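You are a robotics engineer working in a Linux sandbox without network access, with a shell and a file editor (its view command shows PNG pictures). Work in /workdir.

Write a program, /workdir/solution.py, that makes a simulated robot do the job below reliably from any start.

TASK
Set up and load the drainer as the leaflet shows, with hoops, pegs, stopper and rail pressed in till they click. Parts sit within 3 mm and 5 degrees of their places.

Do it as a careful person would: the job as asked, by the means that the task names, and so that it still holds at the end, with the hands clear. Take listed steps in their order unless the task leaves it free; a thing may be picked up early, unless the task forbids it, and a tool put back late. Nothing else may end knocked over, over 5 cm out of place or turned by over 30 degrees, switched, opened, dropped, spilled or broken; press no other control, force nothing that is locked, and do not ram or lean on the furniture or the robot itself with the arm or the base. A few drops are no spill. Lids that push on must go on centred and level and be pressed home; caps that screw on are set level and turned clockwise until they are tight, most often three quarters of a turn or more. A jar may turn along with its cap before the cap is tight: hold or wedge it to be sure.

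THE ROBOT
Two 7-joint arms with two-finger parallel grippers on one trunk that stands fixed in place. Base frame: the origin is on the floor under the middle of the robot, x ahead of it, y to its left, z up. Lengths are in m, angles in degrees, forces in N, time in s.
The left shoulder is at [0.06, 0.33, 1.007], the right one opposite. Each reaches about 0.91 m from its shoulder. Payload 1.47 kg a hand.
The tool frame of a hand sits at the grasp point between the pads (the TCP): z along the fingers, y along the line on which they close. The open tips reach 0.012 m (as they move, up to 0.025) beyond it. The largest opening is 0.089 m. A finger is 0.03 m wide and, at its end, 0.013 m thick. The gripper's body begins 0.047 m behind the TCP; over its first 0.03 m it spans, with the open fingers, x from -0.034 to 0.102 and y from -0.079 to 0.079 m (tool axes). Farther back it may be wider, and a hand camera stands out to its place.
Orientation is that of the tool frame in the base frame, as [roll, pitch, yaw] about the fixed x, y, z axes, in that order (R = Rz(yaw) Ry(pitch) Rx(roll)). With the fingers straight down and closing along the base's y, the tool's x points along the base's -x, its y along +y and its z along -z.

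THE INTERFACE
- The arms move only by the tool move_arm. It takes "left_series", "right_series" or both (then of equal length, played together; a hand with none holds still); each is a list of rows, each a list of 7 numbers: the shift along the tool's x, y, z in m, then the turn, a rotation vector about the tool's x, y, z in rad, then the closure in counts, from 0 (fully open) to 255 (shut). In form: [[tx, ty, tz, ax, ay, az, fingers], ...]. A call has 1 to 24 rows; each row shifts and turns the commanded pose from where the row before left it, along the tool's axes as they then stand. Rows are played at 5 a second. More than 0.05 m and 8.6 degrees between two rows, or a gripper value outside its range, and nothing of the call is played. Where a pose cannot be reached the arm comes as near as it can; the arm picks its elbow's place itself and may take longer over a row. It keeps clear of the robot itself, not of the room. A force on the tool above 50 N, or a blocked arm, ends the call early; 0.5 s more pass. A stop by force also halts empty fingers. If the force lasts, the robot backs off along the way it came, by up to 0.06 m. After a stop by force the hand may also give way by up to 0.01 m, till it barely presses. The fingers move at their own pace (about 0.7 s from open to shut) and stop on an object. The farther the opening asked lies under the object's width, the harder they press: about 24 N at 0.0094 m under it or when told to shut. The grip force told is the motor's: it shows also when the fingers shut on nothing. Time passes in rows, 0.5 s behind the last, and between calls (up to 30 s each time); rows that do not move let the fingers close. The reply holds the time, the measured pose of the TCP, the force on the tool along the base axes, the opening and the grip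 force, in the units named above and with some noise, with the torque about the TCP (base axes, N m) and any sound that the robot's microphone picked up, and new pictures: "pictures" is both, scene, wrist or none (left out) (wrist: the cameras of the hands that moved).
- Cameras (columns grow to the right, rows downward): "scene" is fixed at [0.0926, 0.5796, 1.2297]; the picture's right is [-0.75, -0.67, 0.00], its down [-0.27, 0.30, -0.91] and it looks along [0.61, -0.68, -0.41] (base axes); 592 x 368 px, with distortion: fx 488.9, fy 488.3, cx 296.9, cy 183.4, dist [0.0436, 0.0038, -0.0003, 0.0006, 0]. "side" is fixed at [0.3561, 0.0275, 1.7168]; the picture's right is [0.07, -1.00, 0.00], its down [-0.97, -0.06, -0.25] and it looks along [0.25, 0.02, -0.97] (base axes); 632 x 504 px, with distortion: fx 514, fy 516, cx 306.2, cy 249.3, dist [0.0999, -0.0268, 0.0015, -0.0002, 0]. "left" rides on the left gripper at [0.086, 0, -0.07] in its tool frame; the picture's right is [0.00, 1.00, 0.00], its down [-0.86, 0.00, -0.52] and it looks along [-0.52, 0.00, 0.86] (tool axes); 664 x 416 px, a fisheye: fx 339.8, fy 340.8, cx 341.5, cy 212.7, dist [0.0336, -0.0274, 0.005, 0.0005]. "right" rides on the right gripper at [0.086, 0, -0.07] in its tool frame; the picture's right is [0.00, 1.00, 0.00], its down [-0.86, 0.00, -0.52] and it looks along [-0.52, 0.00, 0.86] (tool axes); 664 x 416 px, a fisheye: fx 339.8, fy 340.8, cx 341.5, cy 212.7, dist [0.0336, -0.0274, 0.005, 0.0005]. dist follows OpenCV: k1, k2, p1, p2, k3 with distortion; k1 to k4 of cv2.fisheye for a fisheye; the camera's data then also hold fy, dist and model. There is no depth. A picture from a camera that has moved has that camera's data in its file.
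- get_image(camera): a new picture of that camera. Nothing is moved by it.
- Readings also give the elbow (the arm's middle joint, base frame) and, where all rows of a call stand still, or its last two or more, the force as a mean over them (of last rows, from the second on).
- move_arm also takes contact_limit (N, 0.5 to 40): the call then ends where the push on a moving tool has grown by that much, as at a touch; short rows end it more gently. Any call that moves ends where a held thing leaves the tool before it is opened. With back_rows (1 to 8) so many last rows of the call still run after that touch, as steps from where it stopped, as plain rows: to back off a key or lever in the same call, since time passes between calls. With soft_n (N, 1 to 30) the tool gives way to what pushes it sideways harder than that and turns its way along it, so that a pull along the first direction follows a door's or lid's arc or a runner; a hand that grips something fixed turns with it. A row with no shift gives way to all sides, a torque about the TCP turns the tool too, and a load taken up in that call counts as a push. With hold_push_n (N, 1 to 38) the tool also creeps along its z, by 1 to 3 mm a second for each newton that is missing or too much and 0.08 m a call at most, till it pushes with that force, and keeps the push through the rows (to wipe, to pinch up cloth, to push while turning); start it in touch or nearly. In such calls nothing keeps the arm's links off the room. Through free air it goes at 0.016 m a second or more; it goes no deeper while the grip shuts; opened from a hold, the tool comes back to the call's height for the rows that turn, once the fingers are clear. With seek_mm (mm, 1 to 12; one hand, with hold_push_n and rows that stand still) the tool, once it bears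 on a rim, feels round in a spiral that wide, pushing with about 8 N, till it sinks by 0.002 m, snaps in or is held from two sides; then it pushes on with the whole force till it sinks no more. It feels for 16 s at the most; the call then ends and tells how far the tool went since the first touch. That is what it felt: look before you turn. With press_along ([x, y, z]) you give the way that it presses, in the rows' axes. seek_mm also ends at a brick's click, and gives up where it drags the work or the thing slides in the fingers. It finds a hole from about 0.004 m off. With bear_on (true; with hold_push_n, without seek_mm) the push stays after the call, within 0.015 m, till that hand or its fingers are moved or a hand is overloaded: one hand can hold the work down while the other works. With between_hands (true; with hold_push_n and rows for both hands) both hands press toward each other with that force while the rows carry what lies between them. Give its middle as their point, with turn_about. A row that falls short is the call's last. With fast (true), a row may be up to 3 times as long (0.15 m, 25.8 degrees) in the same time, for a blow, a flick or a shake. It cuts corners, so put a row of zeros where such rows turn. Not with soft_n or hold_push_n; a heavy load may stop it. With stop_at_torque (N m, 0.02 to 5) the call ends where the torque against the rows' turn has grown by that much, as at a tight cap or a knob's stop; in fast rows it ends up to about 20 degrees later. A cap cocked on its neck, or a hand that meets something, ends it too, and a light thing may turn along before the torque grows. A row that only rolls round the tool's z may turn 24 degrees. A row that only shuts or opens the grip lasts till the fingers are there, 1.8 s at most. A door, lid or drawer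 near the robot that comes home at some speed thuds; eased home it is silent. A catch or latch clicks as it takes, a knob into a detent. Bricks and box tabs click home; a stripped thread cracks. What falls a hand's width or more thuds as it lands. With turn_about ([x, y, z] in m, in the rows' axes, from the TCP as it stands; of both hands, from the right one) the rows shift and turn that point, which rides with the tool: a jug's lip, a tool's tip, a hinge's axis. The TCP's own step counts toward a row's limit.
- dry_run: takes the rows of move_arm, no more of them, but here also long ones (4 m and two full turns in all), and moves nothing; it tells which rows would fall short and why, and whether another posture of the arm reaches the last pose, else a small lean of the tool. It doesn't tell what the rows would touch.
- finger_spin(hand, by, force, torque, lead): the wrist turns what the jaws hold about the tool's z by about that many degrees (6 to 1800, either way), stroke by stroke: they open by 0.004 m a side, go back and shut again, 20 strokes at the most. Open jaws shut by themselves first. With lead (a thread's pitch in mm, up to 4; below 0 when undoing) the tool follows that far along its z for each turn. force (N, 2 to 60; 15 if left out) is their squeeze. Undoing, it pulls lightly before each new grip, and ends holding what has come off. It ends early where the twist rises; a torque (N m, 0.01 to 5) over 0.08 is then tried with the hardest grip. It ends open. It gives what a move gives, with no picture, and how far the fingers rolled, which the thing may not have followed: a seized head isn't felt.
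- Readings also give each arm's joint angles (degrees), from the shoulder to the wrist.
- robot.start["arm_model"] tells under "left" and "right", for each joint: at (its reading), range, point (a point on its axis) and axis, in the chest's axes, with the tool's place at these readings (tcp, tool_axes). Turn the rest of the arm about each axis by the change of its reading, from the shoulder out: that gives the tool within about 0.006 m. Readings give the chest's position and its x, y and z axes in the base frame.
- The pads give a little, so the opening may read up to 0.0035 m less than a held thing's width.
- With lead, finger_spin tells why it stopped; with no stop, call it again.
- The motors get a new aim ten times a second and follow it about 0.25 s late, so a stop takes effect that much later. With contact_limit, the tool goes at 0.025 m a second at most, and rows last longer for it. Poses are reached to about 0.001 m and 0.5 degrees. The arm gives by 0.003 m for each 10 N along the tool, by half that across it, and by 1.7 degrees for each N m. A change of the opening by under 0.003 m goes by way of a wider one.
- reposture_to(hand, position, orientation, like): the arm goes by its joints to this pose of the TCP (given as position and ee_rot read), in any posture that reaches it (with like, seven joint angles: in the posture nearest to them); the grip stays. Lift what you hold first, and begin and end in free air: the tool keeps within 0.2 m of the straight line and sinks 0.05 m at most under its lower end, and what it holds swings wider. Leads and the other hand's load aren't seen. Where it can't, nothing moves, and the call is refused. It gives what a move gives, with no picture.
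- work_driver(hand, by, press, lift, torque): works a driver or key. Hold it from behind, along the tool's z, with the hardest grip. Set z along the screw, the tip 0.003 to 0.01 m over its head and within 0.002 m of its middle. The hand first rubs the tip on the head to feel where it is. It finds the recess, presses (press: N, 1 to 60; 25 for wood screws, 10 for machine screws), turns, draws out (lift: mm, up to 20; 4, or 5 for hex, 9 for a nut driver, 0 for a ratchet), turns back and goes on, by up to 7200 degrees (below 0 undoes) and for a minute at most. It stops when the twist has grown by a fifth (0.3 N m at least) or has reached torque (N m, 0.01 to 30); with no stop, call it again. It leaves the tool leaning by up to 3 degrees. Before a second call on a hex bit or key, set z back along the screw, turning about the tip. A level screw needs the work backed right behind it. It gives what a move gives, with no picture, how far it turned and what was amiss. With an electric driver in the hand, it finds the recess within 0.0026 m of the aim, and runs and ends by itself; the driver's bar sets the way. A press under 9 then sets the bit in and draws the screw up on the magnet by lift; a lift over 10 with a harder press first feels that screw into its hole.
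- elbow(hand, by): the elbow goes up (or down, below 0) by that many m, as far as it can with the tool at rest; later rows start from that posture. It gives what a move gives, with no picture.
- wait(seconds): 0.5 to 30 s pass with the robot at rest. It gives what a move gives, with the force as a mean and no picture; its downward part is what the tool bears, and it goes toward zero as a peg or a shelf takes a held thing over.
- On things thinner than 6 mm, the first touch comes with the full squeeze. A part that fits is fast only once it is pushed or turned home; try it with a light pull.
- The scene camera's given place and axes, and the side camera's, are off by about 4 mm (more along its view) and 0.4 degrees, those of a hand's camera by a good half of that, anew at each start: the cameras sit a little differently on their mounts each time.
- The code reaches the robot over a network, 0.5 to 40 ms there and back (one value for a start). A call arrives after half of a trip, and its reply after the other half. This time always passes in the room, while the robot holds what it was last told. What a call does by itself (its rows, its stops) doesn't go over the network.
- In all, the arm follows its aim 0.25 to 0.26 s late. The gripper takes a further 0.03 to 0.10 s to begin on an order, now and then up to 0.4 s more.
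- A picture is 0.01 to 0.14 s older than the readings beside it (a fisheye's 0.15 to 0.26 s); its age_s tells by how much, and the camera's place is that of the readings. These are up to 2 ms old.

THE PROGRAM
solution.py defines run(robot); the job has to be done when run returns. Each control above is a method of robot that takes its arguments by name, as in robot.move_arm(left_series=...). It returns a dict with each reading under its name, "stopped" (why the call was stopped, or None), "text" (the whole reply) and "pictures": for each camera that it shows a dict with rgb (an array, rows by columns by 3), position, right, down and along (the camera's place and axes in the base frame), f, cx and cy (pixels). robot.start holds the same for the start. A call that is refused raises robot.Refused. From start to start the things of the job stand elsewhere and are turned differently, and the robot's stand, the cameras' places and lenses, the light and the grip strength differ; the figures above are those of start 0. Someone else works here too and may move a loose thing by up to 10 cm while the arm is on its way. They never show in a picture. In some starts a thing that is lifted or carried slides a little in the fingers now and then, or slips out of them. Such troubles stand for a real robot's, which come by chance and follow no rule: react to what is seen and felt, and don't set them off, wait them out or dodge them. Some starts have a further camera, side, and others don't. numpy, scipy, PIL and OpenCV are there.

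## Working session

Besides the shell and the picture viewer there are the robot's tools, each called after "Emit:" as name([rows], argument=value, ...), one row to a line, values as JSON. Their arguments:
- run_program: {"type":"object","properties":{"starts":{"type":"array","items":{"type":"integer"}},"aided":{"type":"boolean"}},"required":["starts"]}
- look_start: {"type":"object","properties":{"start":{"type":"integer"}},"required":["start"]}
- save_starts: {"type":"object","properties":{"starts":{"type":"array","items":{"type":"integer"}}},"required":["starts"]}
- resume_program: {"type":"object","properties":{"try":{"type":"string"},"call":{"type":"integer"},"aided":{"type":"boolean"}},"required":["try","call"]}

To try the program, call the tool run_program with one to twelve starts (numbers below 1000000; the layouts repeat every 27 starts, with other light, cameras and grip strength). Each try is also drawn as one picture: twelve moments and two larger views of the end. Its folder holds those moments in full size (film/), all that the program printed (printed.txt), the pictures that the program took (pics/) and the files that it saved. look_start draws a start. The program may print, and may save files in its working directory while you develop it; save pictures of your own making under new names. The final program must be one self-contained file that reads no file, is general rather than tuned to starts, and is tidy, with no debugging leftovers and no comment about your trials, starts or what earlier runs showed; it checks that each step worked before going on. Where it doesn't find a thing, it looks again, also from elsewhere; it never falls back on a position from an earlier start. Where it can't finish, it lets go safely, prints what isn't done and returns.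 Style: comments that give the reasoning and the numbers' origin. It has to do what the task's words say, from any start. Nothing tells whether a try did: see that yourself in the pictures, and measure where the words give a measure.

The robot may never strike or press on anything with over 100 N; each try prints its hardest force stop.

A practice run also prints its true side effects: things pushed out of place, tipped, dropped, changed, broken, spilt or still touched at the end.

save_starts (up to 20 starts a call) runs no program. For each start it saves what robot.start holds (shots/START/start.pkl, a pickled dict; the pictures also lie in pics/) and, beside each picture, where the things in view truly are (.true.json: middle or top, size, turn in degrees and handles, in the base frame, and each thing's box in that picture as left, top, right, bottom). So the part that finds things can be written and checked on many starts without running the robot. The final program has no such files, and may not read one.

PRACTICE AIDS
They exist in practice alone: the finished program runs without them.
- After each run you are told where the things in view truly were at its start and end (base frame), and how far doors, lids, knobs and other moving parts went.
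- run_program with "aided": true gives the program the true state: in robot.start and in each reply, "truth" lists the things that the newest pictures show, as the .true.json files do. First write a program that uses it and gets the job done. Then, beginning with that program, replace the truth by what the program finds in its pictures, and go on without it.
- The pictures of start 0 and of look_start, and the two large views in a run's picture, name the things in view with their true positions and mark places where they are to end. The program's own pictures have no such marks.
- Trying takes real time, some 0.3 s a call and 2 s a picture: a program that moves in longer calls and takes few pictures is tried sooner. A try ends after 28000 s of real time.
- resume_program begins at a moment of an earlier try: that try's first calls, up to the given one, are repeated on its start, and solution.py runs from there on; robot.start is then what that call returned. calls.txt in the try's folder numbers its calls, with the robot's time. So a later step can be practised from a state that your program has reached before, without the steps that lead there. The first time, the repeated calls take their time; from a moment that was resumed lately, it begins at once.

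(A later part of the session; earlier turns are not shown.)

```bash
cd /workdir && cat src/4_arm* src/5_moves*
```

```text
# ---------------------------------------------------------------- the arms

class Trouble(Exception):
    """A step went wrong in a way that a new look and a new try may mend."""


class Arm:
    """One arm: its readings, its kinematics and its moves."""

    # Elbow up, with the wrist bent down, to either side, or up.
    SEEDS = np.radians([(0, 15, 0, 100, q5, q6, 0) for q5, q6 in ((0, 50), (-80, 50), (80, 50), (0, -45))])
    # The arm as balls: from the elbow to the wrist, then wrist, body, camera and fingers.
    FOREARM = np.linspace(0, 1, 5)[:, None]
    HAND = np.array([(0, 0, -0.17), (0, 0.04, -0.08), (0, -0.04, -0.08), (0.08, 0, -0.085),
                     (0, 0.03, -0.01), (0, -0.03, -0.01)])
    RADII = np.array([0.085, 0.075, 0.07, 0.07, 0.075, 0.06, 0.06, 0.06, 0.04, 0.045, 0.045])

    def __init__(self, robot, side, listen):
        start, model = robot.start, robot.start["arm_model"][side]
        chest = pose(np.transpose(start["chest axes"]), start["chest position"])
        self.robot, self.side, self.listen = robot, side, listen
        self.pivots, self.axes = apply(chest, np.array(model["point"])), unit(model["axis"]) @ chest[:3, :3].T
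        self.zero, self.limits = np.radians(model["at"]), np.radians(model["range"])
        self.tool = chest @ pose(spin(spin_of(np.transpose(model["tool_axes"]))), model["tcp"])
        self.load = self.hold = None        # the thing in the hand, and its pose in the tool frame
        self.closure = self.troubles = 0     # troubles: how often a step has failed with this load
        self.pose = None
        self.read(start)
        self.aim = self.pose                # the commanded pose, which the rows shift and turn
        self.lens = start["pictures"][side]
        camera = np.column_stack([self.lens[axis] for axis in ("right", "down", "along")])
        self.mount = inverse(self.pose) @ pose(spin(spin_of(camera)), self.lens["position"])

    def read(self, reply):
        def reading(name):
            return np.array(reply[f"{self.side}_{name}"], float)

        now = pose(Rotation.from_euler("xyz", reading("ee_rot"), degrees=True).as_matrix(), reading("position"))
        self.trail, self.pose = np.array([now if self.pose is None else self.pose, now]), now
        self.joints, self.width = np.radians(reading("joint angles")), float(reading("gripper_width"))
        if self.load:
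            self.load.pose = self.pose @ self.hold

    @property
    def shape(self):
        return hand_shape(round(self.width / MM))

    def forward(self, joints):
        """For a stack of postures: the tool's pose and each joint's pivot and axis."""
        turns = spin((joints - self.zero)[..., None] * self.axes)
        links = pose(turns, self.pivots - np.einsum("...ij,...j->...i", turns, self.pivots))
        for i in range(1, 7):
            links[..., i, :, :] = links[..., i - 1, :, :] @ links[..., i, :, :]
        pivots, axes = (np.einsum("...ij,...j->...i", links[..., :3, :3], v) for v in (self.pivots, self.axes))
        return links[..., 6, :, :] @ self.tool, pivots + links[..., :3, 3], axes

    def solve(self, goals, joints, rounds, ease=0.0):
        """Damped least squares, as the robot follows rows; ease draws the elbow upright.

        Gives the joints and whether they reach the goals. 0.3 m weighs turns against shifts.
        """
        for _ in range(rounds):
            tools, pivots, axes = self.forward(joints)
            miss = np.concatenate([(goals - tools)[..., :3, 3], 0.3 * spin_of(goals @ inverse(tools))], -1)
            slopes = np.concatenate([np.cross(axes, tools[..., None, :3, 3] - pivots), 0.3 * axes], -1)
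            drift = -ease * joints * (0, 0, 1, 0, 0.15, 0, 0)
            wanted = miss - np.einsum("...i,...ij->...j", drift, slopes)
            gram = np.swapaxes(slopes, -1, -2) @ slopes + 1e-4 * np.eye(6)
            change = drift + (slopes @ np.linalg.solve(gram, wanted[..., None]))[..., 0]
            joints = joints + change / np.maximum(1, np.abs(change).max(-1, keepdims=True) / 0.5)
        return joints, np.linalg.norm(miss, axis=-1) < 2 * MM

    def strain(self, joints):
        """What a posture costs: joints near their ends, the elbow swung out or nearly straight."""
        spare = np.degrees(np.minimum(joints - self.limits[:, 0], self.limits[:, 1] - joints))
        degrees = np.degrees(joints)
        cost = (2 * np.sum(np.maximum(1 - spare / 45, 0) ** 2, -1) + (degrees[..., 2] / 70) ** 2
                + (degrees[..., 4] / 150) ** 2 + np.maximum((70 - degrees[..., 3]) / 25, 0) ** 2)
        # The arm is at full stretch with the elbow at 28 degrees. Plans are made with
        # an empty hand and keep a reserve, which may be used up once the load is taken.
        reserve = 0 if self.load else 4
        return np.where((spare.min(-1) > 3 + reserve) & (degrees[..., 3] > 34 + reserve), cost, np.inf)

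    def postures(self, goals):
        """For each goal a posture from each seed, and its strain (infinite if out of reach)."""
        flat = goals.reshape(-1, 4, 4)
        joints = np.zeros((len(flat), len(self.SEEDS), 7))
        strain = np.full(joints.shape[:2], np.inf)
        # The wrist is 0.25 m behind the TCP and gets no farther than 0.74 m from the shoulder.
        within = np.linalg.norm(flat[:, :3, 3] - 0.25 * flat[:, :3, 2] - self.pivots[0], axis=1) < 0.74
        chosen = np.flatnonzero(within & (flat[:, 2, 2] < 0.1))
        if len(chosen):
            _, first, copies = np.unique(flat[chosen].reshape(-1, 16).round(2), axis=0,
                                         return_index=True, return_inverse=True)
            found, reached = self.solve(flat[chosen[first], None], np.tile(self.SEEDS, (len(first), 1, 1)), 22, 0.3)
            found = (found + np.pi) % (2 * np.pi) - np.pi
            joints[chosen] = found[copies.ravel()]
            strain[chosen] = np.where(reached, self.strain(found), np.inf)[copies.ravel()]
        return joints.reshape(goals.shape[:-2] + joints.shape[1:]), strain.reshape(goals.shape[:-2] + (-1,))

    def track(self, path, joints):
        """The postures that the arm will take along a path, as far as it can keep to it."""
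        track = []
        for goal in path:
            joints, reached = self.solve(goal, joints, 4)
            # The robot slows down for a joint that has far to go; 25 to 30 degrees in a row is a wrist flip.
            flips = track and np.degrees(np.abs(joints - track[-1])).max() > (30 if self.load else 25)
            if not reached or flips or np.isinf(self.strain(joints)):
                break
            track.append(joints)
        return np.array(track)

    def follow(self, path, joints):
        """The postures along a path, or None if the arm cannot keep to all of it."""
        track = self.track(path, joints)
        return track if len(track) == len(path) else None

    def balls(self, joints):
        tools, pivots, _ = self.forward(np.atleast_2d(joints))
        forearm = pivots[:, None, 3] + self.FOREARM * (pivots[:, None, 4] - pivots[:, None, 3])
        return np.concatenate([forearm, apply(tools, self.HAND)], 1)

    def distance_to(self, other, joints):
        """How near this arm comes, in any of the postures, to the other arm and what they hold."""
        mine, theirs = self.balls(joints), other.balls(other.joints)[0]
        least = (np.linalg.norm(mine[:, :, None] - theirs, axis=-1) - self.RADII[:, None] - self.RADII).min()
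        if self.load:
            middles = apply(self.forward(np.atleast_2d(joints))[0] @ self.hold, self.load.shape.middle)
            least = min(least, (np.linalg.norm(middles - theirs, axis=-1) - self.RADII).min() - self.load.shape.radius)
        if other.load:
            least = min(least, (np.linalg.norm(mine - other.load.middle, axis=-1) - self.RADII).min()
                        - other.load.shape.radius)
        return least

    def command(self, rows, **options):
        """Play rows of six numbers; tells whether the arm was stopped."""
        reply = self.robot.move_arm(**{self.side + "_series": [[*row, self.closure] for row in rows.tolist()]}, **options)
        self.read(reply)
        self.listen(reply)
        self.aim = functools.reduce(np.matmul, pose(spin(rows[:, 3:]), rows[:, :3]), self.aim)
        if reply["stopped"] or "hold_push_n" in options or apart(self.aim, self.pose)[0] > 5 * MM:
            self.aim = self.pose
        if self.load and self.has_lost_it():
            raise Trouble(f"the {self.load.kind.name} has left the {self.side} hand")
        return bool(reply["stopped"])

    def has_lost_it(self):
        return self.width < self.gripped - min(5 * MM, self.gripped / 2)

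    def play(self, path, **options):
        """Move through the poses, a row for each; tells whether the arm was stopped on the way."""
        steps = inverse(np.concatenate([[self.aim], path[:-1]])) @ path
        rows = np.column_stack([steps[:, :3, 3], spin_of(steps)])
        return any(self.command(rows[i:i + 24], **options) for i in range(0, len(rows), 24))

    def move(self, path):
        """Follow a path through free air."""
        # Half a degree of error at the start of a long way puts its end 5 mm off; much more is a hindrance.
        if self.play(path) or apart(self.pose, path[-1])[0] > 15 * MM:
            raise Trouble(f"the {self.side} arm did not get where it was sent")

    def feel(self, goal, force=3.0):
        """Move straight to a pose, slowly; tells whether a touch ended the move."""
        return self.play(line(self.aim, goal, 5 * MM, 2), contact_limit=force)

    def steady(self, goal, gauge):
        """Work the tool onto a pose; tells whether it touched something.

        The columns of gauge are three directions, each divided by the miss that is allowed along it.
        The joints stick and slip, which scatters the tool by about 0.5 mm round
        its aim. Making up for all of a miss would add to that, so only half is.
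        """
        for _ in range(6):
            if np.linalg.norm((goal - self.pose)[:3, 3] @ gauge) < 1 and apart(self.pose, goal)[1] < 0.4:
                break
            self.aim = between(self.aim, self.pose, 0.5)
            if self.feel(goal):
                return True
        return False

    def jaws(self, opening):
        """Set the opening; the counts are evenly spread over the 89 mm."""
        closure = max(round(255 * (1 - opening / 0.0889)), 0)
        if closure != self.closure:
            self.closure = closure
            self.command(np.zeros((2, 6)))

    def take(self, thing, hold):
        self.load, self.hold, self.gripped, self.troubles = thing, hold, self.width, 0
        thing.pose = self.pose @ hold
        self.taken_from = thing.middle

    def let_go(self, opening):
        self.load = None
        self.jaws(opening)

    def reposture(self, goal, joints):
        """Go to a pose by the joints; tells whether the robot found a way."""
        orientation = Rotation.from_matrix(goal[:3, :3]).as_euler("xyz", degrees=True)
        try:
            reply = self.robot.reposture_to(hand=self.side, position=goal[:3, 3].tolist(),
                                            orientation=orientation.tolist(), like=np.degrees(joints).tolist())
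        except self.robot.Refused:
            return False
        self.read(reply)
        self.listen(reply)
        self.aim = goal if apart(goal, self.pose)[0] < 5 * MM else self.pose
        return True


# ---------------------------------------------------------------- planning and moving

DOWN = about(EX, 180)       # fingers down, camera on the far side
BACK_OFF, RISE = 0.025, 0.045   # the hand leaves a grip along its fingers, then upward
SPARE_TO_TAKE, SPARE_TO_LEAVE = (12 * MM, 7 * MM), 7 * MM    # opening beyond the part's width
# How far the finger tips reach past the gripped point, and what a shallow grip costs.
DEPTHS = [(12 * MM, 0), (9 * MM, 0.1), (6 * MM, 0.3), (4 * MM, 0.6), (3 * MM, 0.9), (2 * MM, 1.4)]


def hover_over(tool):
    return shifted(tool @ at(z=-BACK_OFF), RISE * EZ)


def aimed(eyes, target, headings):
    """Camera poses at the eyes that look at the target; the picture's top points to the heading."""
    along = unit(np.asarray(target) - eyes)
    right = unit(np.cross(along, spin(np.radians(headings)[..., None] * EZ)[..., 0]))
    return pose(np.stack(np.broadcast_arrays(right, np.cross(along, right), along), -1), eyes)


def unlike(views, target):
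    """A dislike of the directions from which a target has been seen: one view tells little of depth."""
    seen = unit(np.array([view.camera[:3, 3] for view in views]).reshape(-1, 3) - target)
    return lambda rays: 3 * np.sum((rays @ seen.T) ** 4, 1)


def effort(a, b):
    """What it costs to go from one posture to another; a quarter turn of one joint costs 0.4."""
    return 0.16 * np.sum((a - b) ** 2, -1)


class Grip:
    """A planned way to hold a thing: hold is the thing's pose in the tool frame."""

    def __init__(self, arm, hold, width, spare, posture, cost):
        self.arm, self.hold, self.width, self.spare = arm, hold, width, spare
        self.posture, self.cost = posture, cost


class Mover:
    """Moves the two arms among the things that are known."""

    def __init__(self, robot):
        self.robot, self.board = robot, None
        self.arms = [Arm(robot, side, self.listen) for side in ("left", "right")]
        self.things, self.room = [], []
        self.fast, self.shaken = set(), set()   # parts that have clicked, and that may have come loose again
        self.blocked = []                       # grips on the way to which the hand met something

    def listen(self, reply):
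        """A snap is a part going home, a pop one coming loose."""
        heard = " ".join(text for text in reply["text"].splitlines() if text.startswith("heard"))
        for sound in re.findall("snap|pop", heard):
            held = {arm.load for arm in self.arms if arm.load and arm.load.kind in CLICKING}
            parts = held if held and sound == "snap" else self.suspects()
            if sound == "snap":
                self.fast |= parts
                self.shaken -= parts
            elif not parts & self.shaken:       # a suspect that was fast after all pops as it is gripped
                self.fast -= parts
                self.shaken |= parts

    def suspects(self):
        """The clicked parts that a hand may just have pushed, itself or through loose things; else the nearest."""
        clicked, found = self.fast | self.shaken, set()
        others = [thing for thing in self.things if thing.kind not in (TRAY, PARTS_BOARD)]
        pushers = [(arm.shape, arm.trail) for arm in self.arms]
        for shape, places in pushers:
            for thing in [t for t in others if gaps(shape, places, [t], 6 * MM).min() < 6 * MM]:
                others.remove(thing)
                if thing in clicked:
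                    found.add(thing)
                else:
                    pushers.append((thing.shape, thing.pose[None]))
        return found or set(sorted(clicked, key=lambda part: min(
            gaps(shape, places, [part], 1.0).min() for shape, places in pushers))[:1])

    def other(self, arm):
        return self.arms[arm is self.arms[0]]

    def obstacles(self, but=None):
        return [thing for thing in self.things + self.room if thing is not but]

    def route(self, arm, start, joints, goal, posture, hand, load=None, hold=None):
        """The lowest way up, across and down that is clear: its poses and postures, or None.

        On the way across the tool turns as it would if every joint went evenly
        to its new angle. That takes the way round that the joints' ranges allow.
        """
        step, turn, margin = (0.03, 6, 0.014) if load else (0.04, 7.5, 0.022)
        turns = arm.forward(np.linspace(joints, posture, 21))[0]
        count = int(max(apart(start, goal)[0] / step, 20 * apart(turns[:-1], turns[1:])[1].max() / turn)) + 2
        direct = pose(arm.forward(np.linspace(joints, posture, count))[0][:, :3, :3],
                      np.linspace(start[:3, 3], goal[:3, 3], count))
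        direct[0], direct[-1] = start, goal
        obstacles = self.obstacles(load)
        for lift in (0, 0.02, 0.04, 0.06, 0.08, 0.10, 0.125, 0.15, 0.18, 0.22, 0.26):
            across = direct.copy()
            across[:, 2, 3] = np.maximum(direct[:, 2, 3], direct[:, 2, 3].min() + lift)
            if gaps(hand, across, obstacles, margin).min() < margin:
                continue
            if load and gaps(load.shape, across @ hold, obstacles, margin).min() < margin:
                continue
            # The repeated poses at both corners keep the lagging arm from cutting them.
            path = np.concatenate([line(start, across[0], step, turn), across, across[-1:],
                                   line(across[-1], goal, step, turn)])
            track = arm.follow(path, joints)
            if track is None:
                return None
            if self.other(arm).load and arm.distance_to(self.other(arm), track) < 0:
                continue
            forearm = arm.balls(track)[:, :len(arm.FOREARM)].reshape(-1, 3)
            if all(t.shape.nearest(apply(inverse(t.pose), forearm), 0.08) >= 0.08 for t in obstacles):
                return path, track
        return None

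    def make_way(self, arm, track):
        """Send the other arm away if this one would come within 3 cm of it."""
        if arm.distance_to(self.other(arm), track) < 0.03 and not self.other(arm).load:
            self.park(self.other(arm))

    def follow_route(self, arm, path, track):
        self.make_way(arm, track)
        arm.move(path)

    def rest_pose(self, arm):
        """Before its own shoulder, well above the table and out of the other arm's way."""
        return at(0.42, np.sign(arm.pivots[0, 1]) * 0.42, 1.05) @ about(EY, -15) @ DOWN

    def park(self, arm):
        rest = self.rest_pose(arm)
        postures, strains = arm.postures(rest)
        way = self.route(arm, arm.pose, arm.joints, rest, postures[np.argmin(strains)], arm.shape)
        if way and arm.distance_to(self.other(arm), way[1]) > 0:
            arm.move(way[0])
        else:
            self.withdraw(arm)
            arm.reposture(rest, postures[np.argmin(strains)])

    def withdraw(self, arm):
        """Up and back toward the arm's place of rest, as far as it gets without turning the tool."""
        back, ways = pose(arm.aim[:3, :3], self.rest_pose(arm)[:3, 3]), []
        for height in (1.0, 0.97, 0.94, 0.91, 0.88):
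            raised = shifted(arm.aim, max(height - arm.aim[2, 3], 0) * EZ)
            if not ways or gaps(arm.shape, line(raised, back), self.obstacles(), 0.02).min() >= 0.02:
                path = np.concatenate([line(arm.aim, raised), [raised], line(raised, back)])
                ways.append([arm.aim, *path[:len(arm.track(path, arm.joints))]])
        way = min(ways, key=lambda way: round(apart(way[-1], back)[0], 2))
        if apart(arm.aim, way[-1])[0] > 0.02:
            arm.play(np.array(way[1:]))

    def gates(self, arm, goal, posture):
        """Where an empty hand can set out from to reach a pose in about the given posture: (pose, joints).

        Rows cannot set the elbow. If it is wrong where the arm stands, the arm
        must first move by its joints, which it may do only well above the table.
        """
        way = self.route(arm, arm.pose, arm.joints, goal, posture, arm.shape)
        if way and np.degrees(np.abs(way[1][-1] - posture)).max() < 25:
            yield arm.pose, arm.joints
        shoulder, partner = arm.pivots[0], self.other(arm)
        outward = shoulder + 0.48 * unit((goal[:3, 3] - shoulder) * (1, 1, 0))
        for x, y, _ in (outward, self.rest_pose(arm)[:3, 3], goal[:3, 3]):
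            gate, joints = pose(goal[:3, :3], (x, y, max(goal[2, 3], 1.05))), posture
            for station in line(goal, gate):
                joints = arm.solve(station, joints, 4)[0]
            if (np.isfinite(arm.strain(joints)) and not (partner.load and arm.distance_to(partner, joints) < 0.06)
                    and self.route(arm, gate, joints, goal, posture, arm.shape)):
                yield gate, joints

    def travel(self, arm, goal, posture):
        """Bring an empty hand to a pose, in about the given posture."""
        for gate, joints in self.gates(arm, goal, posture):
            if gate is not arm.pose:
                self.withdraw(arm)
                self.make_way(arm, np.linspace(arm.joints, joints, 20))
                if not arm.reposture(gate, joints):
                    continue
            way = self.route(arm, arm.pose, arm.joints, goal, posture, arm.shape)
            if way:
                return self.follow_route(arm, *way)
        raise Trouble(f"the {arm.side} arm finds no way")

    def clearance(self, tool, width, spare, thing):
        """How near the hand comes to other things at a grip: open on the way there, shut above it."""
        rises = np.array([0, 0.02, 0.045, 0.08])[:, None] * EZ
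        way_in = np.concatenate([[tool @ at(z=-BACK_OFF / 2)], shifted(tool @ at(z=-BACK_OFF), rises)])
        obstacles, least = self.obstacles(thing), 8 * MM
        for opening, places in ((width + spare, tool[None]), (width, shifted(tool, rises)), (width + spare, way_in)):
            if least > 0:
                least = gaps(hand_shape(round(opening / MM)), places, obstacles, least).min()
        return least

    def plan(self, thing, goals, lift, extra=0.0):
        """The best grip with which one arm can carry a thing to one of the goals, or None.

        lift is the offset from a goal at which the carrying ends; extra is a
        cost for each goal. Reach is worked out for all grips at once, the slower
        collision checks only for those that may still beat the best so far.
        """
        kind, options = thing.kind, []
        nominal = kind.frames @ at(z=-0.015)
        for arm in self.arms:
            first, before = arm.postures(thing.pose @ nominal)
            last, after = arm.postures(goals[:, None] @ nominal)
            costs = before[:, :, None] + after[:, :, None] + effort(first[:, :, None], last[:, :, None])
            costs = costs.reshape(*costs.shape[:2], -1)
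            least = costs.min(-1) + kind.costs + np.reshape(extra, (-1, 1))
            for k, g in np.argwhere(np.isfinite(least)):
                i, j = divmod(np.argmin(costs[k, g]), len(arm.SEEDS))
                options.append((least[k, g], arm, goals[k], g, first[g, i], last[k, g, j]))
        known = {}

        def squeeze(tool, width, spare):
            """What it costs to bring the hand that close to things; under 1 mm is too close."""
            key = (tool.round(4) + 0.0).tobytes(), width, spare
            if key not in known:
                tried = any(apart(tool, other)[0] < 0.01 and abs(tool[:3, 1] @ other[:3, 1]) > 0.93 for other in self.blocked)
                gap = 0 if tried else self.clearance(tool, width, spare, thing)
                known[key] = 1.5 * (1 - gap / (8 * MM)) ** 2 if gap > 1 * MM else np.inf
            return known[key]

        best, failures = None, 0
        for cost, arm, goal, g, first, last in sorted(options, key=lambda option: option[0]):
            bound, choice, width = best.cost - 0.05 if best else np.inf, None, kind.widths[g]
            if cost >= bound or failures > 25:
                break
            for (depth, shallow), (narrow, spare) in itertools.product(DEPTHS, enumerate(SPARE_TO_TAKE)):
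                hold = at(z=tip_reach(width) - depth) @ inverse(kind.frames[g])
                total = cost + shallow + 0.4 * narrow
                if total < bound:
                    total += squeeze(thing.pose @ inverse(hold), width, spare)
                if total < bound:
                    total += squeeze(goal @ inverse(hold), width, SPARE_TO_LEAVE)
                if total < bound and all(hand_shape(round((width + s) / MM)).nearest(apply(hold, kind.shape.points), MM)
                                         >= MM for s in (spare, SPARE_TO_LEAVE)):
                    bound, choice = total, Grip(arm, hold, width, spare, None, total)
            if choice:
                tool = thing.pose @ inverse(choice.hold)
                first = arm.solve(tool, first, 6)[0]
                approach = arm.follow(line(tool, hover_over(tool)), first)
                if approach is not None and self.carriage(arm, tool, first, thing, choice.hold, width, goal, last, lift):
                    choice.posture, best = approach[-1], choice
                else:
                    failures += 1
        return best

    def carriage(self, arm, tool, joints, thing, hold, width, goal, posture, lift):
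        """The route of a held thing to its place above the goal, if the arm can also finish from there."""
        final = goal @ inverse(hold)
        above = shifted(final, lift)
        way = self.route(arm, tool, joints, above, arm.solve(above, posture, 8)[0],
                         hand_shape(round(width / MM)), thing, hold)
        if way and arm.follow(np.concatenate([line(above, final), line(final, hover_over(final))]), way[1][-1]) is not None:
            return way
        return None

    def carry(self, arm, goals, lift):
        """Carry what the arm holds to above the easiest of the goals; gives that goal."""
        finals = goals @ inverse(arm.hold)
        postures, strains = arm.postures(finals)
        costs = strains + effort(postures, arm.joints)
        least, choice = np.inf, None
        for k, seed in zip(*np.unravel_index(np.argsort(costs, None), costs.shape)):
            if costs[k, seed] >= least:
                break
            gap = self.clearance(finals[k], arm.width, SPARE_TO_LEAVE, arm.load)
            total = costs[k, seed] + 1.5 * (1 - gap / (8 * MM)) ** 2
            way = gap > 0 and total < least and self.carriage(arm, arm.pose, arm.joints, arm.load, arm.hold,
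                                                              arm.width, goals[k], postures[k, seed], lift)
            if way:
                least, choice = total, (goals[k], way)
        if not choice:
            raise Trouble(f"there is no way to carry the {arm.load.kind.name}")
        self.follow_route(arm, *choice[1])
        return choice[0]

    def hands(self):
        return [(arm.shape, arm.pose) for arm in self.arms]

    def vantage(self, arm, points, but, dislike):
        """The best pose from which an arm's camera sees the points: (cost, tool, posture).

        dislike gives a cost for each direction in which the camera may stand.
        """
        target = points.mean(0)
        ways = [(about(EZ, heading) @ about(EY, slope))[:3, 2]
                for heading in range(0, 360, 20) for slope in (20, 40, 55, 70)]
        eyes = target + np.concatenate([np.array(ways) * distance for distance in (0.24, 0.30, 0.38)])
        tools = aimed(eyes[:, None], target, np.arange(0, 360, 45)).reshape(-1, 4, 4) @ inverse(arm.mount)
        tools = tools[tools[:, 2, 2] < -0.3]
        postures, strains = arm.postures(tools)
        costs = 0.5 * strains + effort(postures, arm.joints) + 0.4      # 0.4: for moving at all
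        postures = np.vstack([arm.joints, postures[np.arange(len(tools)), costs.argmin(1)]])
        tools, costs = np.concatenate([[arm.pose], tools]), np.r_[0, costs.min(1)]
        rays = (tools @ arm.mount)[:, :3, 3] - target
        costs += (np.linalg.norm(rays, axis=1) / 0.27) ** 2 + dislike(unit(rays))
        partner = self.other(arm)
        blockers = [(t.shape, t.pose) for t in self.things if t is not but]
        best = (np.inf, None, None)
        for i in np.argsort(costs):
            if costs[i] >= best[0]:
                break
            if partner.load and arm.distance_to(partner, postures[i]) < 0.025:
                continue
            if gaps(arm.shape, tools[i:i + 1], self.obstacles(), 0.03)[0] < 0.03:
                continue
            sight = Sight(arm, tools[i], [(arm.shape, tools[i]), (partner.shape, partner.pose)])
            total = costs[i] + 7 * (1 - sight.shows(points, blockers).mean())
            if total < best[0] and (i == 0 or any(self.gates(arm, tools[i], postures[i]))):
                best = (total, tools[i], postures[i])
        return best

    def look(self, *arms):
        """A picture from each of the arms. A still row first: a picture is up to 0.26 s old."""
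        reply = self.robot.move_arm(pictures="wrist", **{a.side + "_series": [[0] * 6 + [a.closure]] for a in arms})
        for arm in self.arms:
            arm.read(reply)
        self.listen(reply)
        return [View(reply["pictures"][arm.side]["rgb"], arm, self.hands()) for arm in arms]
```

```bash
cd /workdir && head -c 28000 src/6_job*
```

```text
# ---------------------------------------------------------------- finding things

# Where the left camera stands, the point on the table that it looks at, and
# the heading of its picture's top; mirrored for the right. The headings differ
# so that an error in a camera's mount cannot pass for a shift of the base.
SURVEY = [((0.53, 0.10, 1.05), (0.66, 0.04), -140), ((0.75, 0.04, 1.05), (0.68, 0.02), -60),
          ((0.79, 0.27, 1.04), (0.72, 0.23), 0), ((0.60, 0.38, 1.06), (0.65, 0.28), 60)]
# Tall things first: once known, they explain what they hide and what looks like the others.
PARTS = [(SAUCERS, 2), (GLASSES, 2), (RAILS, 1), (HOOPS, 3), (CUPS, 1), (PEGS, 2), (DIVIDERS, 1), (STOPPERS, 1)]
GOOD_MATCH = 0.5            # a part in its true pose gets 0.6 to 0.9; its look-alikes seldom get 0.5
SURE_MATCH = 0.8
RESTING = doubt((3, 3, 1), (1, 1, 3)), 8    # how far off a guess is for a thing that stands square
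LEVEL = 0.01                # the doubt in the tilt of what lies flat on the table


class Finder(Mover):
    """Finds the things, and keeps track of them."""

    def __init__(self, robot):
        super().__init__(robot)
        self.holders = {}       # thing -> what it has been put into

    def all_of(self, kind):
        return [thing for thing in self.things if thing.kind is kind]

    def survey(self):
        """Find the base, calibrate both cameras on it, then find the board and the parts."""
        start = [View(self.robot.start["pictures"][arm.side]["rgb"], arm, self.hands()) for arm in self.arms]
        views = []
        for shift in (0, -0.08):
            for arm, side in zip(self.arms, (1, -1)):
                for eye, target, heading in SURVEY:
                    camera = aimed(np.add(eye, (shift, 0, -shift)) * (1, side, 1),
                                   (target[0], target[1] * side, 0.75), heading * side)
                    tool = camera @ inverse(arm.mount)
                    postures, strains = arm.postures(tool)
                    self.travel(arm, tool, postures[np.argmin(strains + effort(postures, arm.joints))])
                    views += self.look(arm)
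            if self.calibrate(start, views):
                break
        else:
            raise Trouble("the base and the parts board are nowhere to be seen")
        corners = apply(self.board.pose, BOARD.corners)
        search = Search(views, corners.min(0) - 0.06, corners.max(0) + 0.06, 2 * MM)
        for kind, count in PARTS:
            self.admit(self.candidates(kind, search, kind.stances[:1], (0, -BOARD_THICKNESS), count + 6, RESTING),
                       views, count)
        for kind, count in PARTS:
            for _ in range(count - len(self.all_of(kind))):
                # Not as it is usually laid out: have a closer look where its colour and edges are likeliest.
                guesses = search.guesses(kind, kind.stances, self.board.pose[2:3, 3])
                likeliest = next(filter(self.is_free, (Thing(kind, guess) for guess in guesses)), self.board)
                self.seek(kind, likeliest.middle)

    def calibrate(self, start, views):
        """The base is large and rich in edges, so it shows how the cameras really sit."""
        search, mounts = Search(views, (0.4, -0.6), (0.95, 0.6), 5 * MM), [arm.mount for arm in self.arms]
        for guess in search.guesses(TRAY, TRAY.stances, np.arange(0.70, 0.81, 0.01))[:5]:
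            base = Thing(TRAY, guess)
            fit({base: doubt(6, (LEVEL, LEVEL, 2))}, views, [], 14)
            for window in (12, 5):
                found = fit({base: doubt(3, (LEVEL, LEVEL, 1))}, start + views, [], window, self.arms)
            if match(found) > 0.6:
                boards = [Thing(PARTS_BOARD, guess) for guess in
                          search.guesses(PARTS_BOARD, [UPRIGHT], [base.pose[2, 3]])[:3]]
                self.board = max(boards, key=lambda board: match(
                    fit({board: doubt((5, 5, 0.05), (LEVEL, LEVEL, 1.5))}, views, [base], 14)))
                self.things, self.room = [base, self.board], [Thing(SURROUNDINGS, self.board.pose)]
                return True
            for arm, mount in zip(self.arms, mounts):
                arm.mount = mount
        return False

    def is_free(self, thing):
        """Whether a pose is possible: not inside the board, nor in or on the very spot of a known thing."""
        core, slab = apply(thing.pose, thing.kind.core), np.array([*BOARD_HALF, 100]) * MM
        corners = apply(inverse(self.board.pose) @ thing.pose, thing.shape.corners)
        return not (inside(corners, 5 * MM - slab, slab * (1, 1, 0) - 5 * MM).any()
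                    or any(t.shape.nearest(apply(inverse(t.pose), core), MM) < -2 * MM
                           or t.kind is thing.kind and np.linalg.norm(t.middle - thing.middle) < 10 * MM
                           for t in self.things))

    def merit(self, thing, views, *stages):
        """Fit a guess, in stages of (doubt, window); tells how well edges and colour bear it out, or 0."""
        for spread, window in stages:
            edges = match(fit({thing: spread}, views, self.things, window))
        colour = tint(thing, views, self.things)
        # A saucer's only colour is a thin blue rim.
        pale = colour < (0.12 if thing.kind is SAUCERS else 0.24)
        return 0 if pale or edges < GOOD_MATCH or not self.is_free(thing) else edges * np.sqrt(colour)

    def candidates(self, kind, search, stances, heights, count, *stages):
        """The likeliest things of a kind in a search, fitted: (merit, thing). Heights are mm above the board."""
        guesses = search.guesses(kind, stances, self.board.pose[2, 3] + np.array(heights) * MM)
        things = itertools.islice(filter(self.is_free, (Thing(kind, guess) for guess in guesses)), count)
        return [(self.merit(thing, search.views, *stages), thing) for thing in things]

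    def admit(self, candidates, views, count):
        """Add up to count of the candidates to what is known, the best first; gives them."""
        added = []
        for merit, thing in sorted(candidates, key=lambda candidate: -candidate[0]):
            if merit and len(added) < count and self.merit(thing, views, (doubt(0.7, 0.7), 4)):
                added.append(thing)
                self.things.append(thing)
        return added

    def identify(self, kind, views, spot):
        """Look for a thing in the views of a spot, however it may lie or lean; gives it, or None."""
        fine, coarse = (Search(views, spot - 0.15, spot + 0.15, cell) for cell in (2 * MM, 4 * MM))
        found = self.candidates(kind, fine, kind.stances, (-BOARD_THICKNESS, 0, FLOOR), 8, RESTING, (doubt(2, 3), 6))
        if max((merit for merit, _ in found), default=0) < 0.62:
            found += self.candidates(kind, coarse, kind.askew(), (-10, 2, 14, 30), 30, (doubt(6, 8), 18), (doubt(2, 3), 8))
        return (self.admit(found, views, 1) or [None])[0]

    def look_round(self, spot, count=3):
        """Pictures of a spot on the table from different sides, by the hands that are free."""
        points = spot + lattice((-0.07, 0, 0.07), (-0.07, 0, 0.07), (0,))
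        points[:, 2] = self.board.pose[2, 3] + 0.03
        views = []
        for _ in range(count):
            choices = {arm: self.vantage(arm, points, None, unlike(views, spot)) for arm in self.arms if not arm.load}
            arm = min(choices, key=lambda a: choices[a][0])
            if np.isfinite(choices[arm][0]):
                self.travel(arm, *choices[arm][1:])
                views += self.look(arm)
        return views

    def seek(self, kind, *likely):
        """Look for a thing: at the likely spots, then all along the board. Gives it, or None."""
        spots = apply(self.board.pose, lattice((0.27, 0, -0.27), (0.06, -0.08), (0,)))
        for spot in [*likely, *sorted(spots, key=lambda spot: sum(np.linalg.norm(spot - near) for near in likely))]:
            thing = self.identify(kind, self.look_round(spot), spot)
            if thing:
                return thing
        return None

    def put(self, thing, place):
        """Give a thing a new pose; what it holds goes along."""
        for part in [part for part, holder in self.holders.items() if holder is thing]:
            self.put(part, place @ inverse(thing.pose) @ part.pose)
        thing.pose = place

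    def confirm(self, thing, views, guesses):
        """Refit a thing from each guess (pose, doubt, window); tells whether the views bear one out.

        The likeliest guess comes first. A bolder one can always be bent to fit
        a little better, so it has to win by a clear margin: two readings at least.
        """
        first, best, needed = thing.pose, None, 0
        for thing.pose, spread, window in guesses:
            expected = length(traces([thing], views, self.things))
            found = fit({thing: spread}, views, self.things, window)
            score = match(found) + 0.2 * tint(thing, views, self.things)
            if match(found) > GOOD_MATCH and length(found) > 0.6 * expected and score > needed:
                best, needed = thing.pose, score + max(0.04, 2 / length(found))
                if match(found) > SURE_MATCH:
                    break
        thing.pose = first
        if best is not None:
            self.put(thing, best)
        return best is not None

    def still_there(self, thing, views):
        """Whether a thing rests about where it is thought to."""
        if thing.kind is TRAY:
            spreads = doubt((1.5, 1.5, 0.1), (LEVEL, LEVEL, 1)), doubt((6, 6, 0.1), (LEVEL, LEVEL, 4))
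        else:
            spreads = doubt((1, 1, 0.4), (0.5, 0.5, 1.5)), doubt((5, 5, 1.5), (3, 3, 6))
        known = thing.pose
        guesses = [(known, spreads[0], 8), (known, spreads[1], 24)]
        if thing in self.shaken:        # unclicked, it can lean by 7 degrees in its socket
            plumb = pose(spin(swing(known[:3, 2], EZ)) @ known[:3, :3], known[:3, 3])
            guesses += [(plumb @ about(EY, lean), doubt(1, 2), 12) for lean in (-7, 0, 7)]
        there = self.confirm(thing, views, guesses)
        # The survey's ten views place the base to 0.2 mm, two views only to 0.6 mm: a small change is their error.
        if thing.kind is TRAY and apart(known, thing.pose)[0] < 1.8 * MM and apart(known, thing.pose)[1] < 0.7:
            self.put(thing, known)
        return there

    def find_again(self, thing, *likely):
        """Look for a thing that is not where it should be."""
        parts = [part for part in self.holders if part is not thing and self.root(part) is thing]
        self.things = [t for t in self.things if t is not thing and t not in parts]
        self.holders.pop(thing, None)
        found = self.seek(thing.kind, thing.middle, *likely)
        if found:
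            self.put(thing, found.pose)
            self.things[self.things.index(found)] = thing
            self.things += parts

    def root(self, thing):
        return self.root(self.holders[thing]) if thing in self.holders else thing

    def audit(self, views, but):
        """Make sure that no loose thing in full view has been moved by someone else."""
        for thing in list(self.things):
            if thing in (but, self.board) or thing in self.holders:
                continue
            found = traces([thing], views, self.things)
            if length(found) > 10 and match(found) < 0.25 and not self.still_there(thing, views):
                self.find_again(thing)
                raise Trouble(f"the {thing.kind.name} was not where it had been")


# ---------------------------------------------------------------- the job

SEATED = 4 * MM     # nearer its seat than this, a part is in; on a rim it is 8 mm or more above


class Step:
    """One part to be put in its place.

    place is its pose in the frame of its holder. entry lists the offsets (mm)
    by which it gets there: at the first it is measured, well clear of
    everything, and from the last it goes straight down. within (mm) is how
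    closely it must be aimed along the holder's x and y. It is let go when it
    bears or, if a release is given, that many mm above its seat.
    """

    def __init__(self, kind, holder, place, entry, within, release=-6):
        self.kind, self.holder, self.place, self.clicks = kind, holder, place, kind in CLICKING
        self.entry, self.within, self.release = np.array(entry) * MM, np.array(within) * MM, release * MM
        self.part, self.failures = None, 0


def socket(kind, spot, depth):
    return Step(kind, TRAY, at(*np.array([*spot, FLOOR]) * MM), [(0, 0, depth + 16), (0, 0, depth + 3)], (0.6, 0.6))


def leaflet():
    """The leaflet's steps 2 to 9; step 1 is the base as it stands."""
    return ([socket(HOOPS, slot, 12) for slot in HOOP_SLOTS]
            + [socket(PEGS, spot, 12) for spot in PEG_SOCKETS]
            + [socket(STOPPERS, DRAIN, 8), socket(RAILS, RAIL_SLOT, 12)]
            # The hook has 1.5 mm of play either way, and the least sideways push on the top bar unclicks the
            # rail. So the cup comes down well off the bars and moves over last, with its 13 mm lip just above.
            + [Step(CUPS, RAILS, at(-21.5 * MM, 0, 27 * MM), [(-12, 0, 36), (-2.5, 0, 29), (-2.5, 0, 17), (0, 0, 16)], (0.35, 1)),
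               # The divider must not bear on the cup's floor, for that pries at the rail.
               Step(DIVIDERS, CUPS, at(-5.5 * MM, 0, 4 * MM), [(0, 0, 100), (0, 0, 85)], (0.6, 0.3), release=3)]
            # A saucer stands on the two ledges, its back 1.7 mm from a hoop. The one farther
            # from the pegs goes first, as the hand leans toward the pegs.
            + [Step(SAUCERS, TRAY, at((x - 7.3) * MM, 0, 81.4 * MM) @ about(EY, 90), [(0, 0, 82), (0, 0, 68)], (0.5, 1))
               for x in (-95, -65)]
            + [Step(GLASSES, TRAY, at(*np.array([*spot, FLOOR]) * MM), [(0, 0, 75), (0, 0, 18)], (0.7, 0.7))
               for spot in PEG_SOCKETS])


class Job(Finder):
    """Carries out the leaflet."""

    def __init__(self, robot):
        super().__init__(robot)
        self.steps = leaflet()

    def holder_of(self, step):
        holders = self.all_of(step.holder) or [self.seek(step.holder)]
        if not holders[0]:
            raise Trouble(f"the {step.holder.name} is nowhere to be seen")
        return holders[0]

    def goal_of(self, step):
        """The pose that the part is aimed at, and the holder's axes."""
        place = self.holder_of(step).pose
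        return place @ step.place, place[:3, :3]

    def fetch(self, thing, grip):
        """Look at the thing once more from close by, then grip it."""
        arm, planned = grip.arm, thing.pose
        self.travel(arm, hover_over(thing.pose @ inverse(grip.hold)), grip.posture)
        arm.jaws(grip.width + grip.spare)
        views = self.look(arm)
        if not self.still_there(thing, views):
            arm.jaws(1)
            self.find_again(thing)
            raise Trouble(f"the {thing.kind.name} was not where it had been")
        self.audit(views, thing)
        tool = thing.pose @ inverse(grip.hold)
        if thing.misfit(planned)[0] > 4 * MM or thing.misfit(planned)[1] > 6:
            raise Trouble(f"the {thing.kind.name} has shifted")
        touched = arm.feel(tool @ at(z=-BACK_OFF)) or arm.feel(tool @ at(z=-4 * MM)) or arm.steady(tool, np.eye(3) / (0.8 * MM, 0.8 * MM, 1.6 * MM))
        if touched and apart(arm.pose, tool)[0] > 2.5 * MM:
            self.blocked.append(tool)
            self.leave(arm)
            raise Trouble(f"the hand met something on its way to the {thing.kind.name}")
        arm.jaws(0)
        # The pads give, so the opening may read up to 3.5 mm under the part's width.
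        if not max(grip.width - 4 * MM, 1.2 * MM) < arm.width < grip.width + 3 * MM:
            arm.jaws(grip.width + grip.spare)
            self.leave(arm)
            raise Trouble(f"the fingers did not close well on the {thing.kind.name}")
        self.holders.pop(thing, None)
        arm.take(thing, grip.hold)
        # Holders are up to 8 mm deep and fit closely, so the thing is eased out.
        arm.move(line(arm.aim, shifted(arm.aim, 12 * MM * EZ), 4.1 * MM))

    def leave(self, arm):
        back = arm.pose @ at(z=-BACK_OFF)
        arm.move(np.concatenate([line(arm.pose, back, 9 * MM), line(back, shifted(back, RISE * EZ), 0.025)]))

    def watch(self, arm, tight=np.zeros(3)):
        """Bring the other arm to where its camera sees what this one holds; gives the arms that look.

        A slide or a turn between the pads shows best from along the line on which
        they close, and a holder that can move from across the way of the tight fit.
        """
        thing, observer = arm.load, self.other(arm)
        points = apply(thing.pose, thing.shape.points[::len(thing.shape.points) // 60])
        cost, tool, posture = self.vantage(observer, points, thing,
                                           lambda rays: 4 * (1 - np.abs(rays @ arm.pose[:3, 1])) + 4 * (rays @ tight) ** 2)
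        if np.isfinite(cost) and apart(observer.pose, tool)[0] > MM:
            self.travel(observer, tool, posture)
        return [arm, observer]

    def find_in_hand(self, arm, views):
        """Find out how the held thing sits; tells whether it could be made out.

        It can slide and turn between the pads, but they centre and square it
        better than a camera can see. Only a saucer's curved wall has some play.
        """
        thing, axes = arm.load, arm.pose[:3, :3]
        pads = arm.pose @ at(z=0.015)
        lever, play = thing.middle - pads[:3, 3], 0.7 if thing.kind is SAUCERS else 0.01
        near, far = (doubt((shift, play, shift), (play * turn, turn, play * turn), axes, lever)
                     for shift, turn in ((0.8, 1.0), (3, 4)))
        downhill = axes[2, 1] * axes[:, 1] - EZ
        slid = [shifted(pads @ about(EY, turn) @ inverse(pads) @ thing.pose, drop * MM * downhill)
                for drop, turn in ((0, 0), (7, 0), (0, 9), (0, -9), (14, 0), (4, 20), (4, -20))]
        seen = (self.confirm(thing, views, [(thing.pose, near, 8)] + [(place, far, 18) for place in slid])
                or self.confirm(thing, views, [(thing.pose, doubt(3, 4, axes, lever), 18)]))
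        arm.hold = inverse(arm.pose) @ thing.pose
        return seen

    def find_holder(self, step, views):
        """Make sure of the base and, for the divider, of the cup. The rail is where it has clicked."""
        holder = self.holder_of(step)
        for thing in dict.fromkeys((self.root(holder), holder)):
            if thing.kind is not RAILS and not self.still_there(thing, views):
                self.find_again(thing)
                raise Trouble(f"the {thing.kind.name} is not where it had been")

    def measure(self, arm, step, lookers):
        """Find the held thing in the fingers, and its holder."""
        views = self.look(*lookers)
        if not self.find_in_hand(arm, views):
            raise Trouble(f"the {step.kind.name} cannot be made out in the hand")
        self.find_holder(step, views)

    def height_left(self, arm, step):
        return arm.load.pose[2, 3] - self.goal_of(step)[0][2, 3]

    def lower(self, arm, step, aside):
        """Aim the held thing, aside of its place the way it fits tightest, and let it down; tells whether it got in."""
        goal, axes = self.goal_of(step)
        final = shifted(arm.load.twin_of(goal) @ inverse(arm.hold), aside * axes[:, np.argmin(step.within)])
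        for offset in step.entry[1:] @ axes.T:
            if arm.feel(shifted(final, offset + 2 * MM * EZ)):
                return False
        if arm.steady(shifted(final, offset), axes / (*step.within, 1.2 * MM)):
            return False
        # Short rows where it enters and where it lands, for the arm stops 0.25 s late.
        top, bottom = step.entry[-1, 2], step.release
        heights = top - np.r_[np.arange(1, 13, 0.9), np.arange(15, 120, 3.5)] * MM
        heights = np.r_[heights[heights > max(bottom, 5 * MM)], np.arange(bottom, 4.5 * MM, 1.2 * MM)[::-1]]
        arm.play(shifted(arm.aim, (heights[:, None] - top) * EZ), contact_limit=2.5 if step.clicks else 2)
        if step.clicks and self.height_left(arm, step) > SEATED:
            # It stands on the socket's rim. A harder push than this would turn it between the pads.
            arm.command(np.zeros((5, 6)), hold_push_n=4, seek_mm=3, press_along=(-arm.pose[2, :3]).tolist())
        return self.height_left(arm, step) < max(SEATED, step.release + 2.5 * MM)

    def press(self, arm):
        """Press the held part home; tells whether it clicked. It takes 8 to 10 N, and slips at 20."""
        for force in (13, 18):
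            if arm.load not in self.fast:
                arm.play(line(arm.aim, shifted(arm.aim, -0.028 * EZ), 2.5 * MM), contact_limit=force)
        return arm.load in self.fast

    def reseat(self, step):
        """Click the rail home again, whatever hangs on it, with shut finger tips on the outer edge of its foot.

        Leaning out by 25 degrees, the hand clears the hook and the tray's rim.
        A push at 20 degrees passes through the seat, so it does not pry.
        """
        seat, axes = self.goal_of(step)
        edge = at(6 * MM, 0, 15.7 * MM) @ about(EY, 25) @ DOWN @ at(x=7 * MM, z=-tip_reach(0))
        outside = at(0.03, 0, 0.05) @ edge @ at(z=-0.02)
        arm = min(self.arms, key=lambda arm: arm.postures(seat @ edge)[1].min())
        postures, strains = arm.postures(seat @ outside)
        self.travel(arm, seat @ outside, postures[np.argmin(strains)])
        arm.jaws(0)
        self.find_holder(step, self.look(arm))
        seat, axes = self.goal_of(step)
        near, push = seat @ edge @ at(z=-8 * MM), axes @ about(EY, 20)[:3, 2]
        for _ in range(4):
            if step.part in self.shaken and not (arm.feel(near) or arm.steady(near, np.eye(3) / MM)):
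                arm.play(line(arm.aim, shifted(arm.aim, -0.03 * push), 2.5 * MM), contact_limit=18)
                arm.move(line(arm.aim, arm.aim @ at(z=-0.01), 4 * MM))
        arm.move(line(arm.aim, seat @ outside, 0.02))
        if step.part in self.shaken:
            step.part = None
            raise Trouble("the rail will not click where it stands")
        for other in self.steps:
            if other.part and step.part in (other.part, self.holders.get(other.part)):
                self.put(other.part, self.goal_of(other)[0])

    def set_down(self, arm, step):
        """Set the held thing down in the place over which it is; gives the arms that saw it."""
        lookers = self.watch(arm, self.goal_of(step)[1][:, 1] * (step.holder is CUPS))
        for aside in (0, 0, 0.7, -0.7, 1.4, -1.4):
            self.measure(arm, step, lookers)
            above = arm.pose
            if self.lower(arm, step, aside * MM) and (self.press(arm) if step.clicks else not self.shaken):
                break
            arm.move(line(arm.aim, shifted(arm.aim, (above - arm.aim)[2, 3] * EZ), 0.01))
            arm.move(line(arm.aim, above, 0.01))
            if self.shaken and not step.clicks:
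                raise Trouble(f"the {step.kind.name} has unclicked a part")
        else:
            raise Trouble(f"the {step.kind.name} will not go into its place")
        self.holders[arm.load] = self.holder_of(step)
        arm.let_go(arm.width + SPARE_TO_LEAVE)
        self.leave(arm)
        return lookers

    def check(self, thing, step, views):
        """Measure a part in its place against the task's 3 mm and 5 degrees."""
        self.find_holder(step, views)
        holder = self.holder_of(step)
        goal = holder.pose @ step.place
        there = thing.twin_of(goal)
        guesses = [(there, doubt((1.5, 1.5, 0.7), 1.5), 8), (thing.pose, doubt(3, 3), 16), (there, doubt(6, 6), 24)]
        # A part that has clicked sits exactly on its seat, so it need only be seen there.
        seated = step.clicks and self.confirm(thing, views, [(there, doubt(0.4, 0.4), 8)])
        if not (seated or self.confirm(thing, views, guesses)):
            self.find_again(thing)
            raise Trouble(f"the {thing.kind.name} is not where it was put")
        distance, angle = thing.misfit(goal)
        if distance > 3 * MM or angle > 5:
            raise Trouble(f"the {thing.kind.name} is {distance / MM:.1f} mm and {angle:.0f} degrees off its place")
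        step.part = thing
        if step.clicks:
            thing.pose = goal
        print(f"{thing.kind.name}: in place, {distance / MM:.1f} mm and {angle:.1f} degrees off")

    def free_places(self, thing, count):
        """Poses in which a thing can rest on the board with the most room round it. A saucer needs its rack."""
        if thing.kind is SAUCERS:
            racks = self.board.pose @ pose(place=lattice(SAUCER_RACKS, (60,), (0,)) * MM) @ SAUCERS.stances[0]
            return np.array([rack @ twin for rack in racks for twin in SAUCERS.twins if not any(
                t is not thing and np.linalg.norm(t.middle - apply(rack, SAUCER.middle)) < 0.03 for t in self.things)])
        spots = self.board.pose @ pose(place=lattice(np.arange(-0.26, 0.27, 0.02), np.arange(-0.08, 0.03, 0.02), (0,)))
        points = np.vstack([apply(t.pose, t.shape.points) for t in self.things if t is not thing])
        points = points[points[:, 2] > self.board.pose[2, 3] + 3 * MM]
        room = np.array([np.linalg.norm(points[:, :2] - spot[:2, 3], axis=1).min() for spot in spots])
        places = []
        for _ in range(count):
            spot = spots[np.argmax(room)]
            room[apart(spots, spot)[0] < 0.08] = 0
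            stances = thing.kind.stances[:1 if thing.kind in (CUPS, GLASSES) else 2]
            places += [spot @ about(EZ, heading) @ stance for stance in stances for heading in range(0, 360, 30)]
        places, others = np.array(places), [t for t in self.obstacles(thing)]
        return places[gaps(thing.shape, shifted(places, 5 * MM * EZ), others, 4 * MM) >= 4 * MM]

    def pick_up(self, step):
        """Take the part for a step in a grip that will do for its place; gives the arm, if it holds it."""
        goal, axes = self.goal_of(step)
        loose = [t for t in self.all_of(step.kind) if all(t is not s.part for s in self.steps)] or [self.seek(step.kind)]
        if not loose[0]:
            raise Trouble(f"no {step.kind.name} is to be seen")
        loose = [t for t in loose if t.misfit(goal)[0] < 0.02] or loose     # one that is there already goes first
        plans = {thing: self.plan(thing, goal @ step.kind.twins, axes @ step.entry[0]) for thing in loose}
        plans = {thing: grip for thing, grip in plans.items() if grip}
        if not plans:
            return self.turn_round(loose[0], step)
        thing = min(plans, key=lambda t: plans[t].cost)
        self.fetch(thing, plans[thing])
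        return plans[thing].arm

    def in_the_way(self, step):
        """What later steps have put on or against the place of this one, in their order."""
        later = dict.fromkeys(s.kind for s in self.steps[self.steps.index(step):] if not (s.clicks or s.kind is step.kind))
        pile = [Thing(step.kind, self.goal_of(step)[0])]
        for thing in [t for kind in later for t in self.all_of(kind) if t in self.holders]:
            if gaps(thing.shape, thing.pose[None], pile, 0.012)[0] < 0.012:
                pile.append(thing)
        return pile[1:]

    def take_away(self, thing):
        """Take a loaded part off the drainer again. An unclicked part leans under it, so both are found anew."""
        views = self.look_round(thing.middle, 2)
        for part in [*self.shaken, *(t for t in self.all_of(CUPS) if t in self.holders), thing]:
            self.still_there(part, views)
        self.move_aside(thing, self.free_places(thing, 3))

    def do(self, step):
        """One try at a step."""
        arm, pile = next((arm for arm in self.arms if arm.load), None), self.in_the_way(step)
        if arm and (pile or arm.load.k
```

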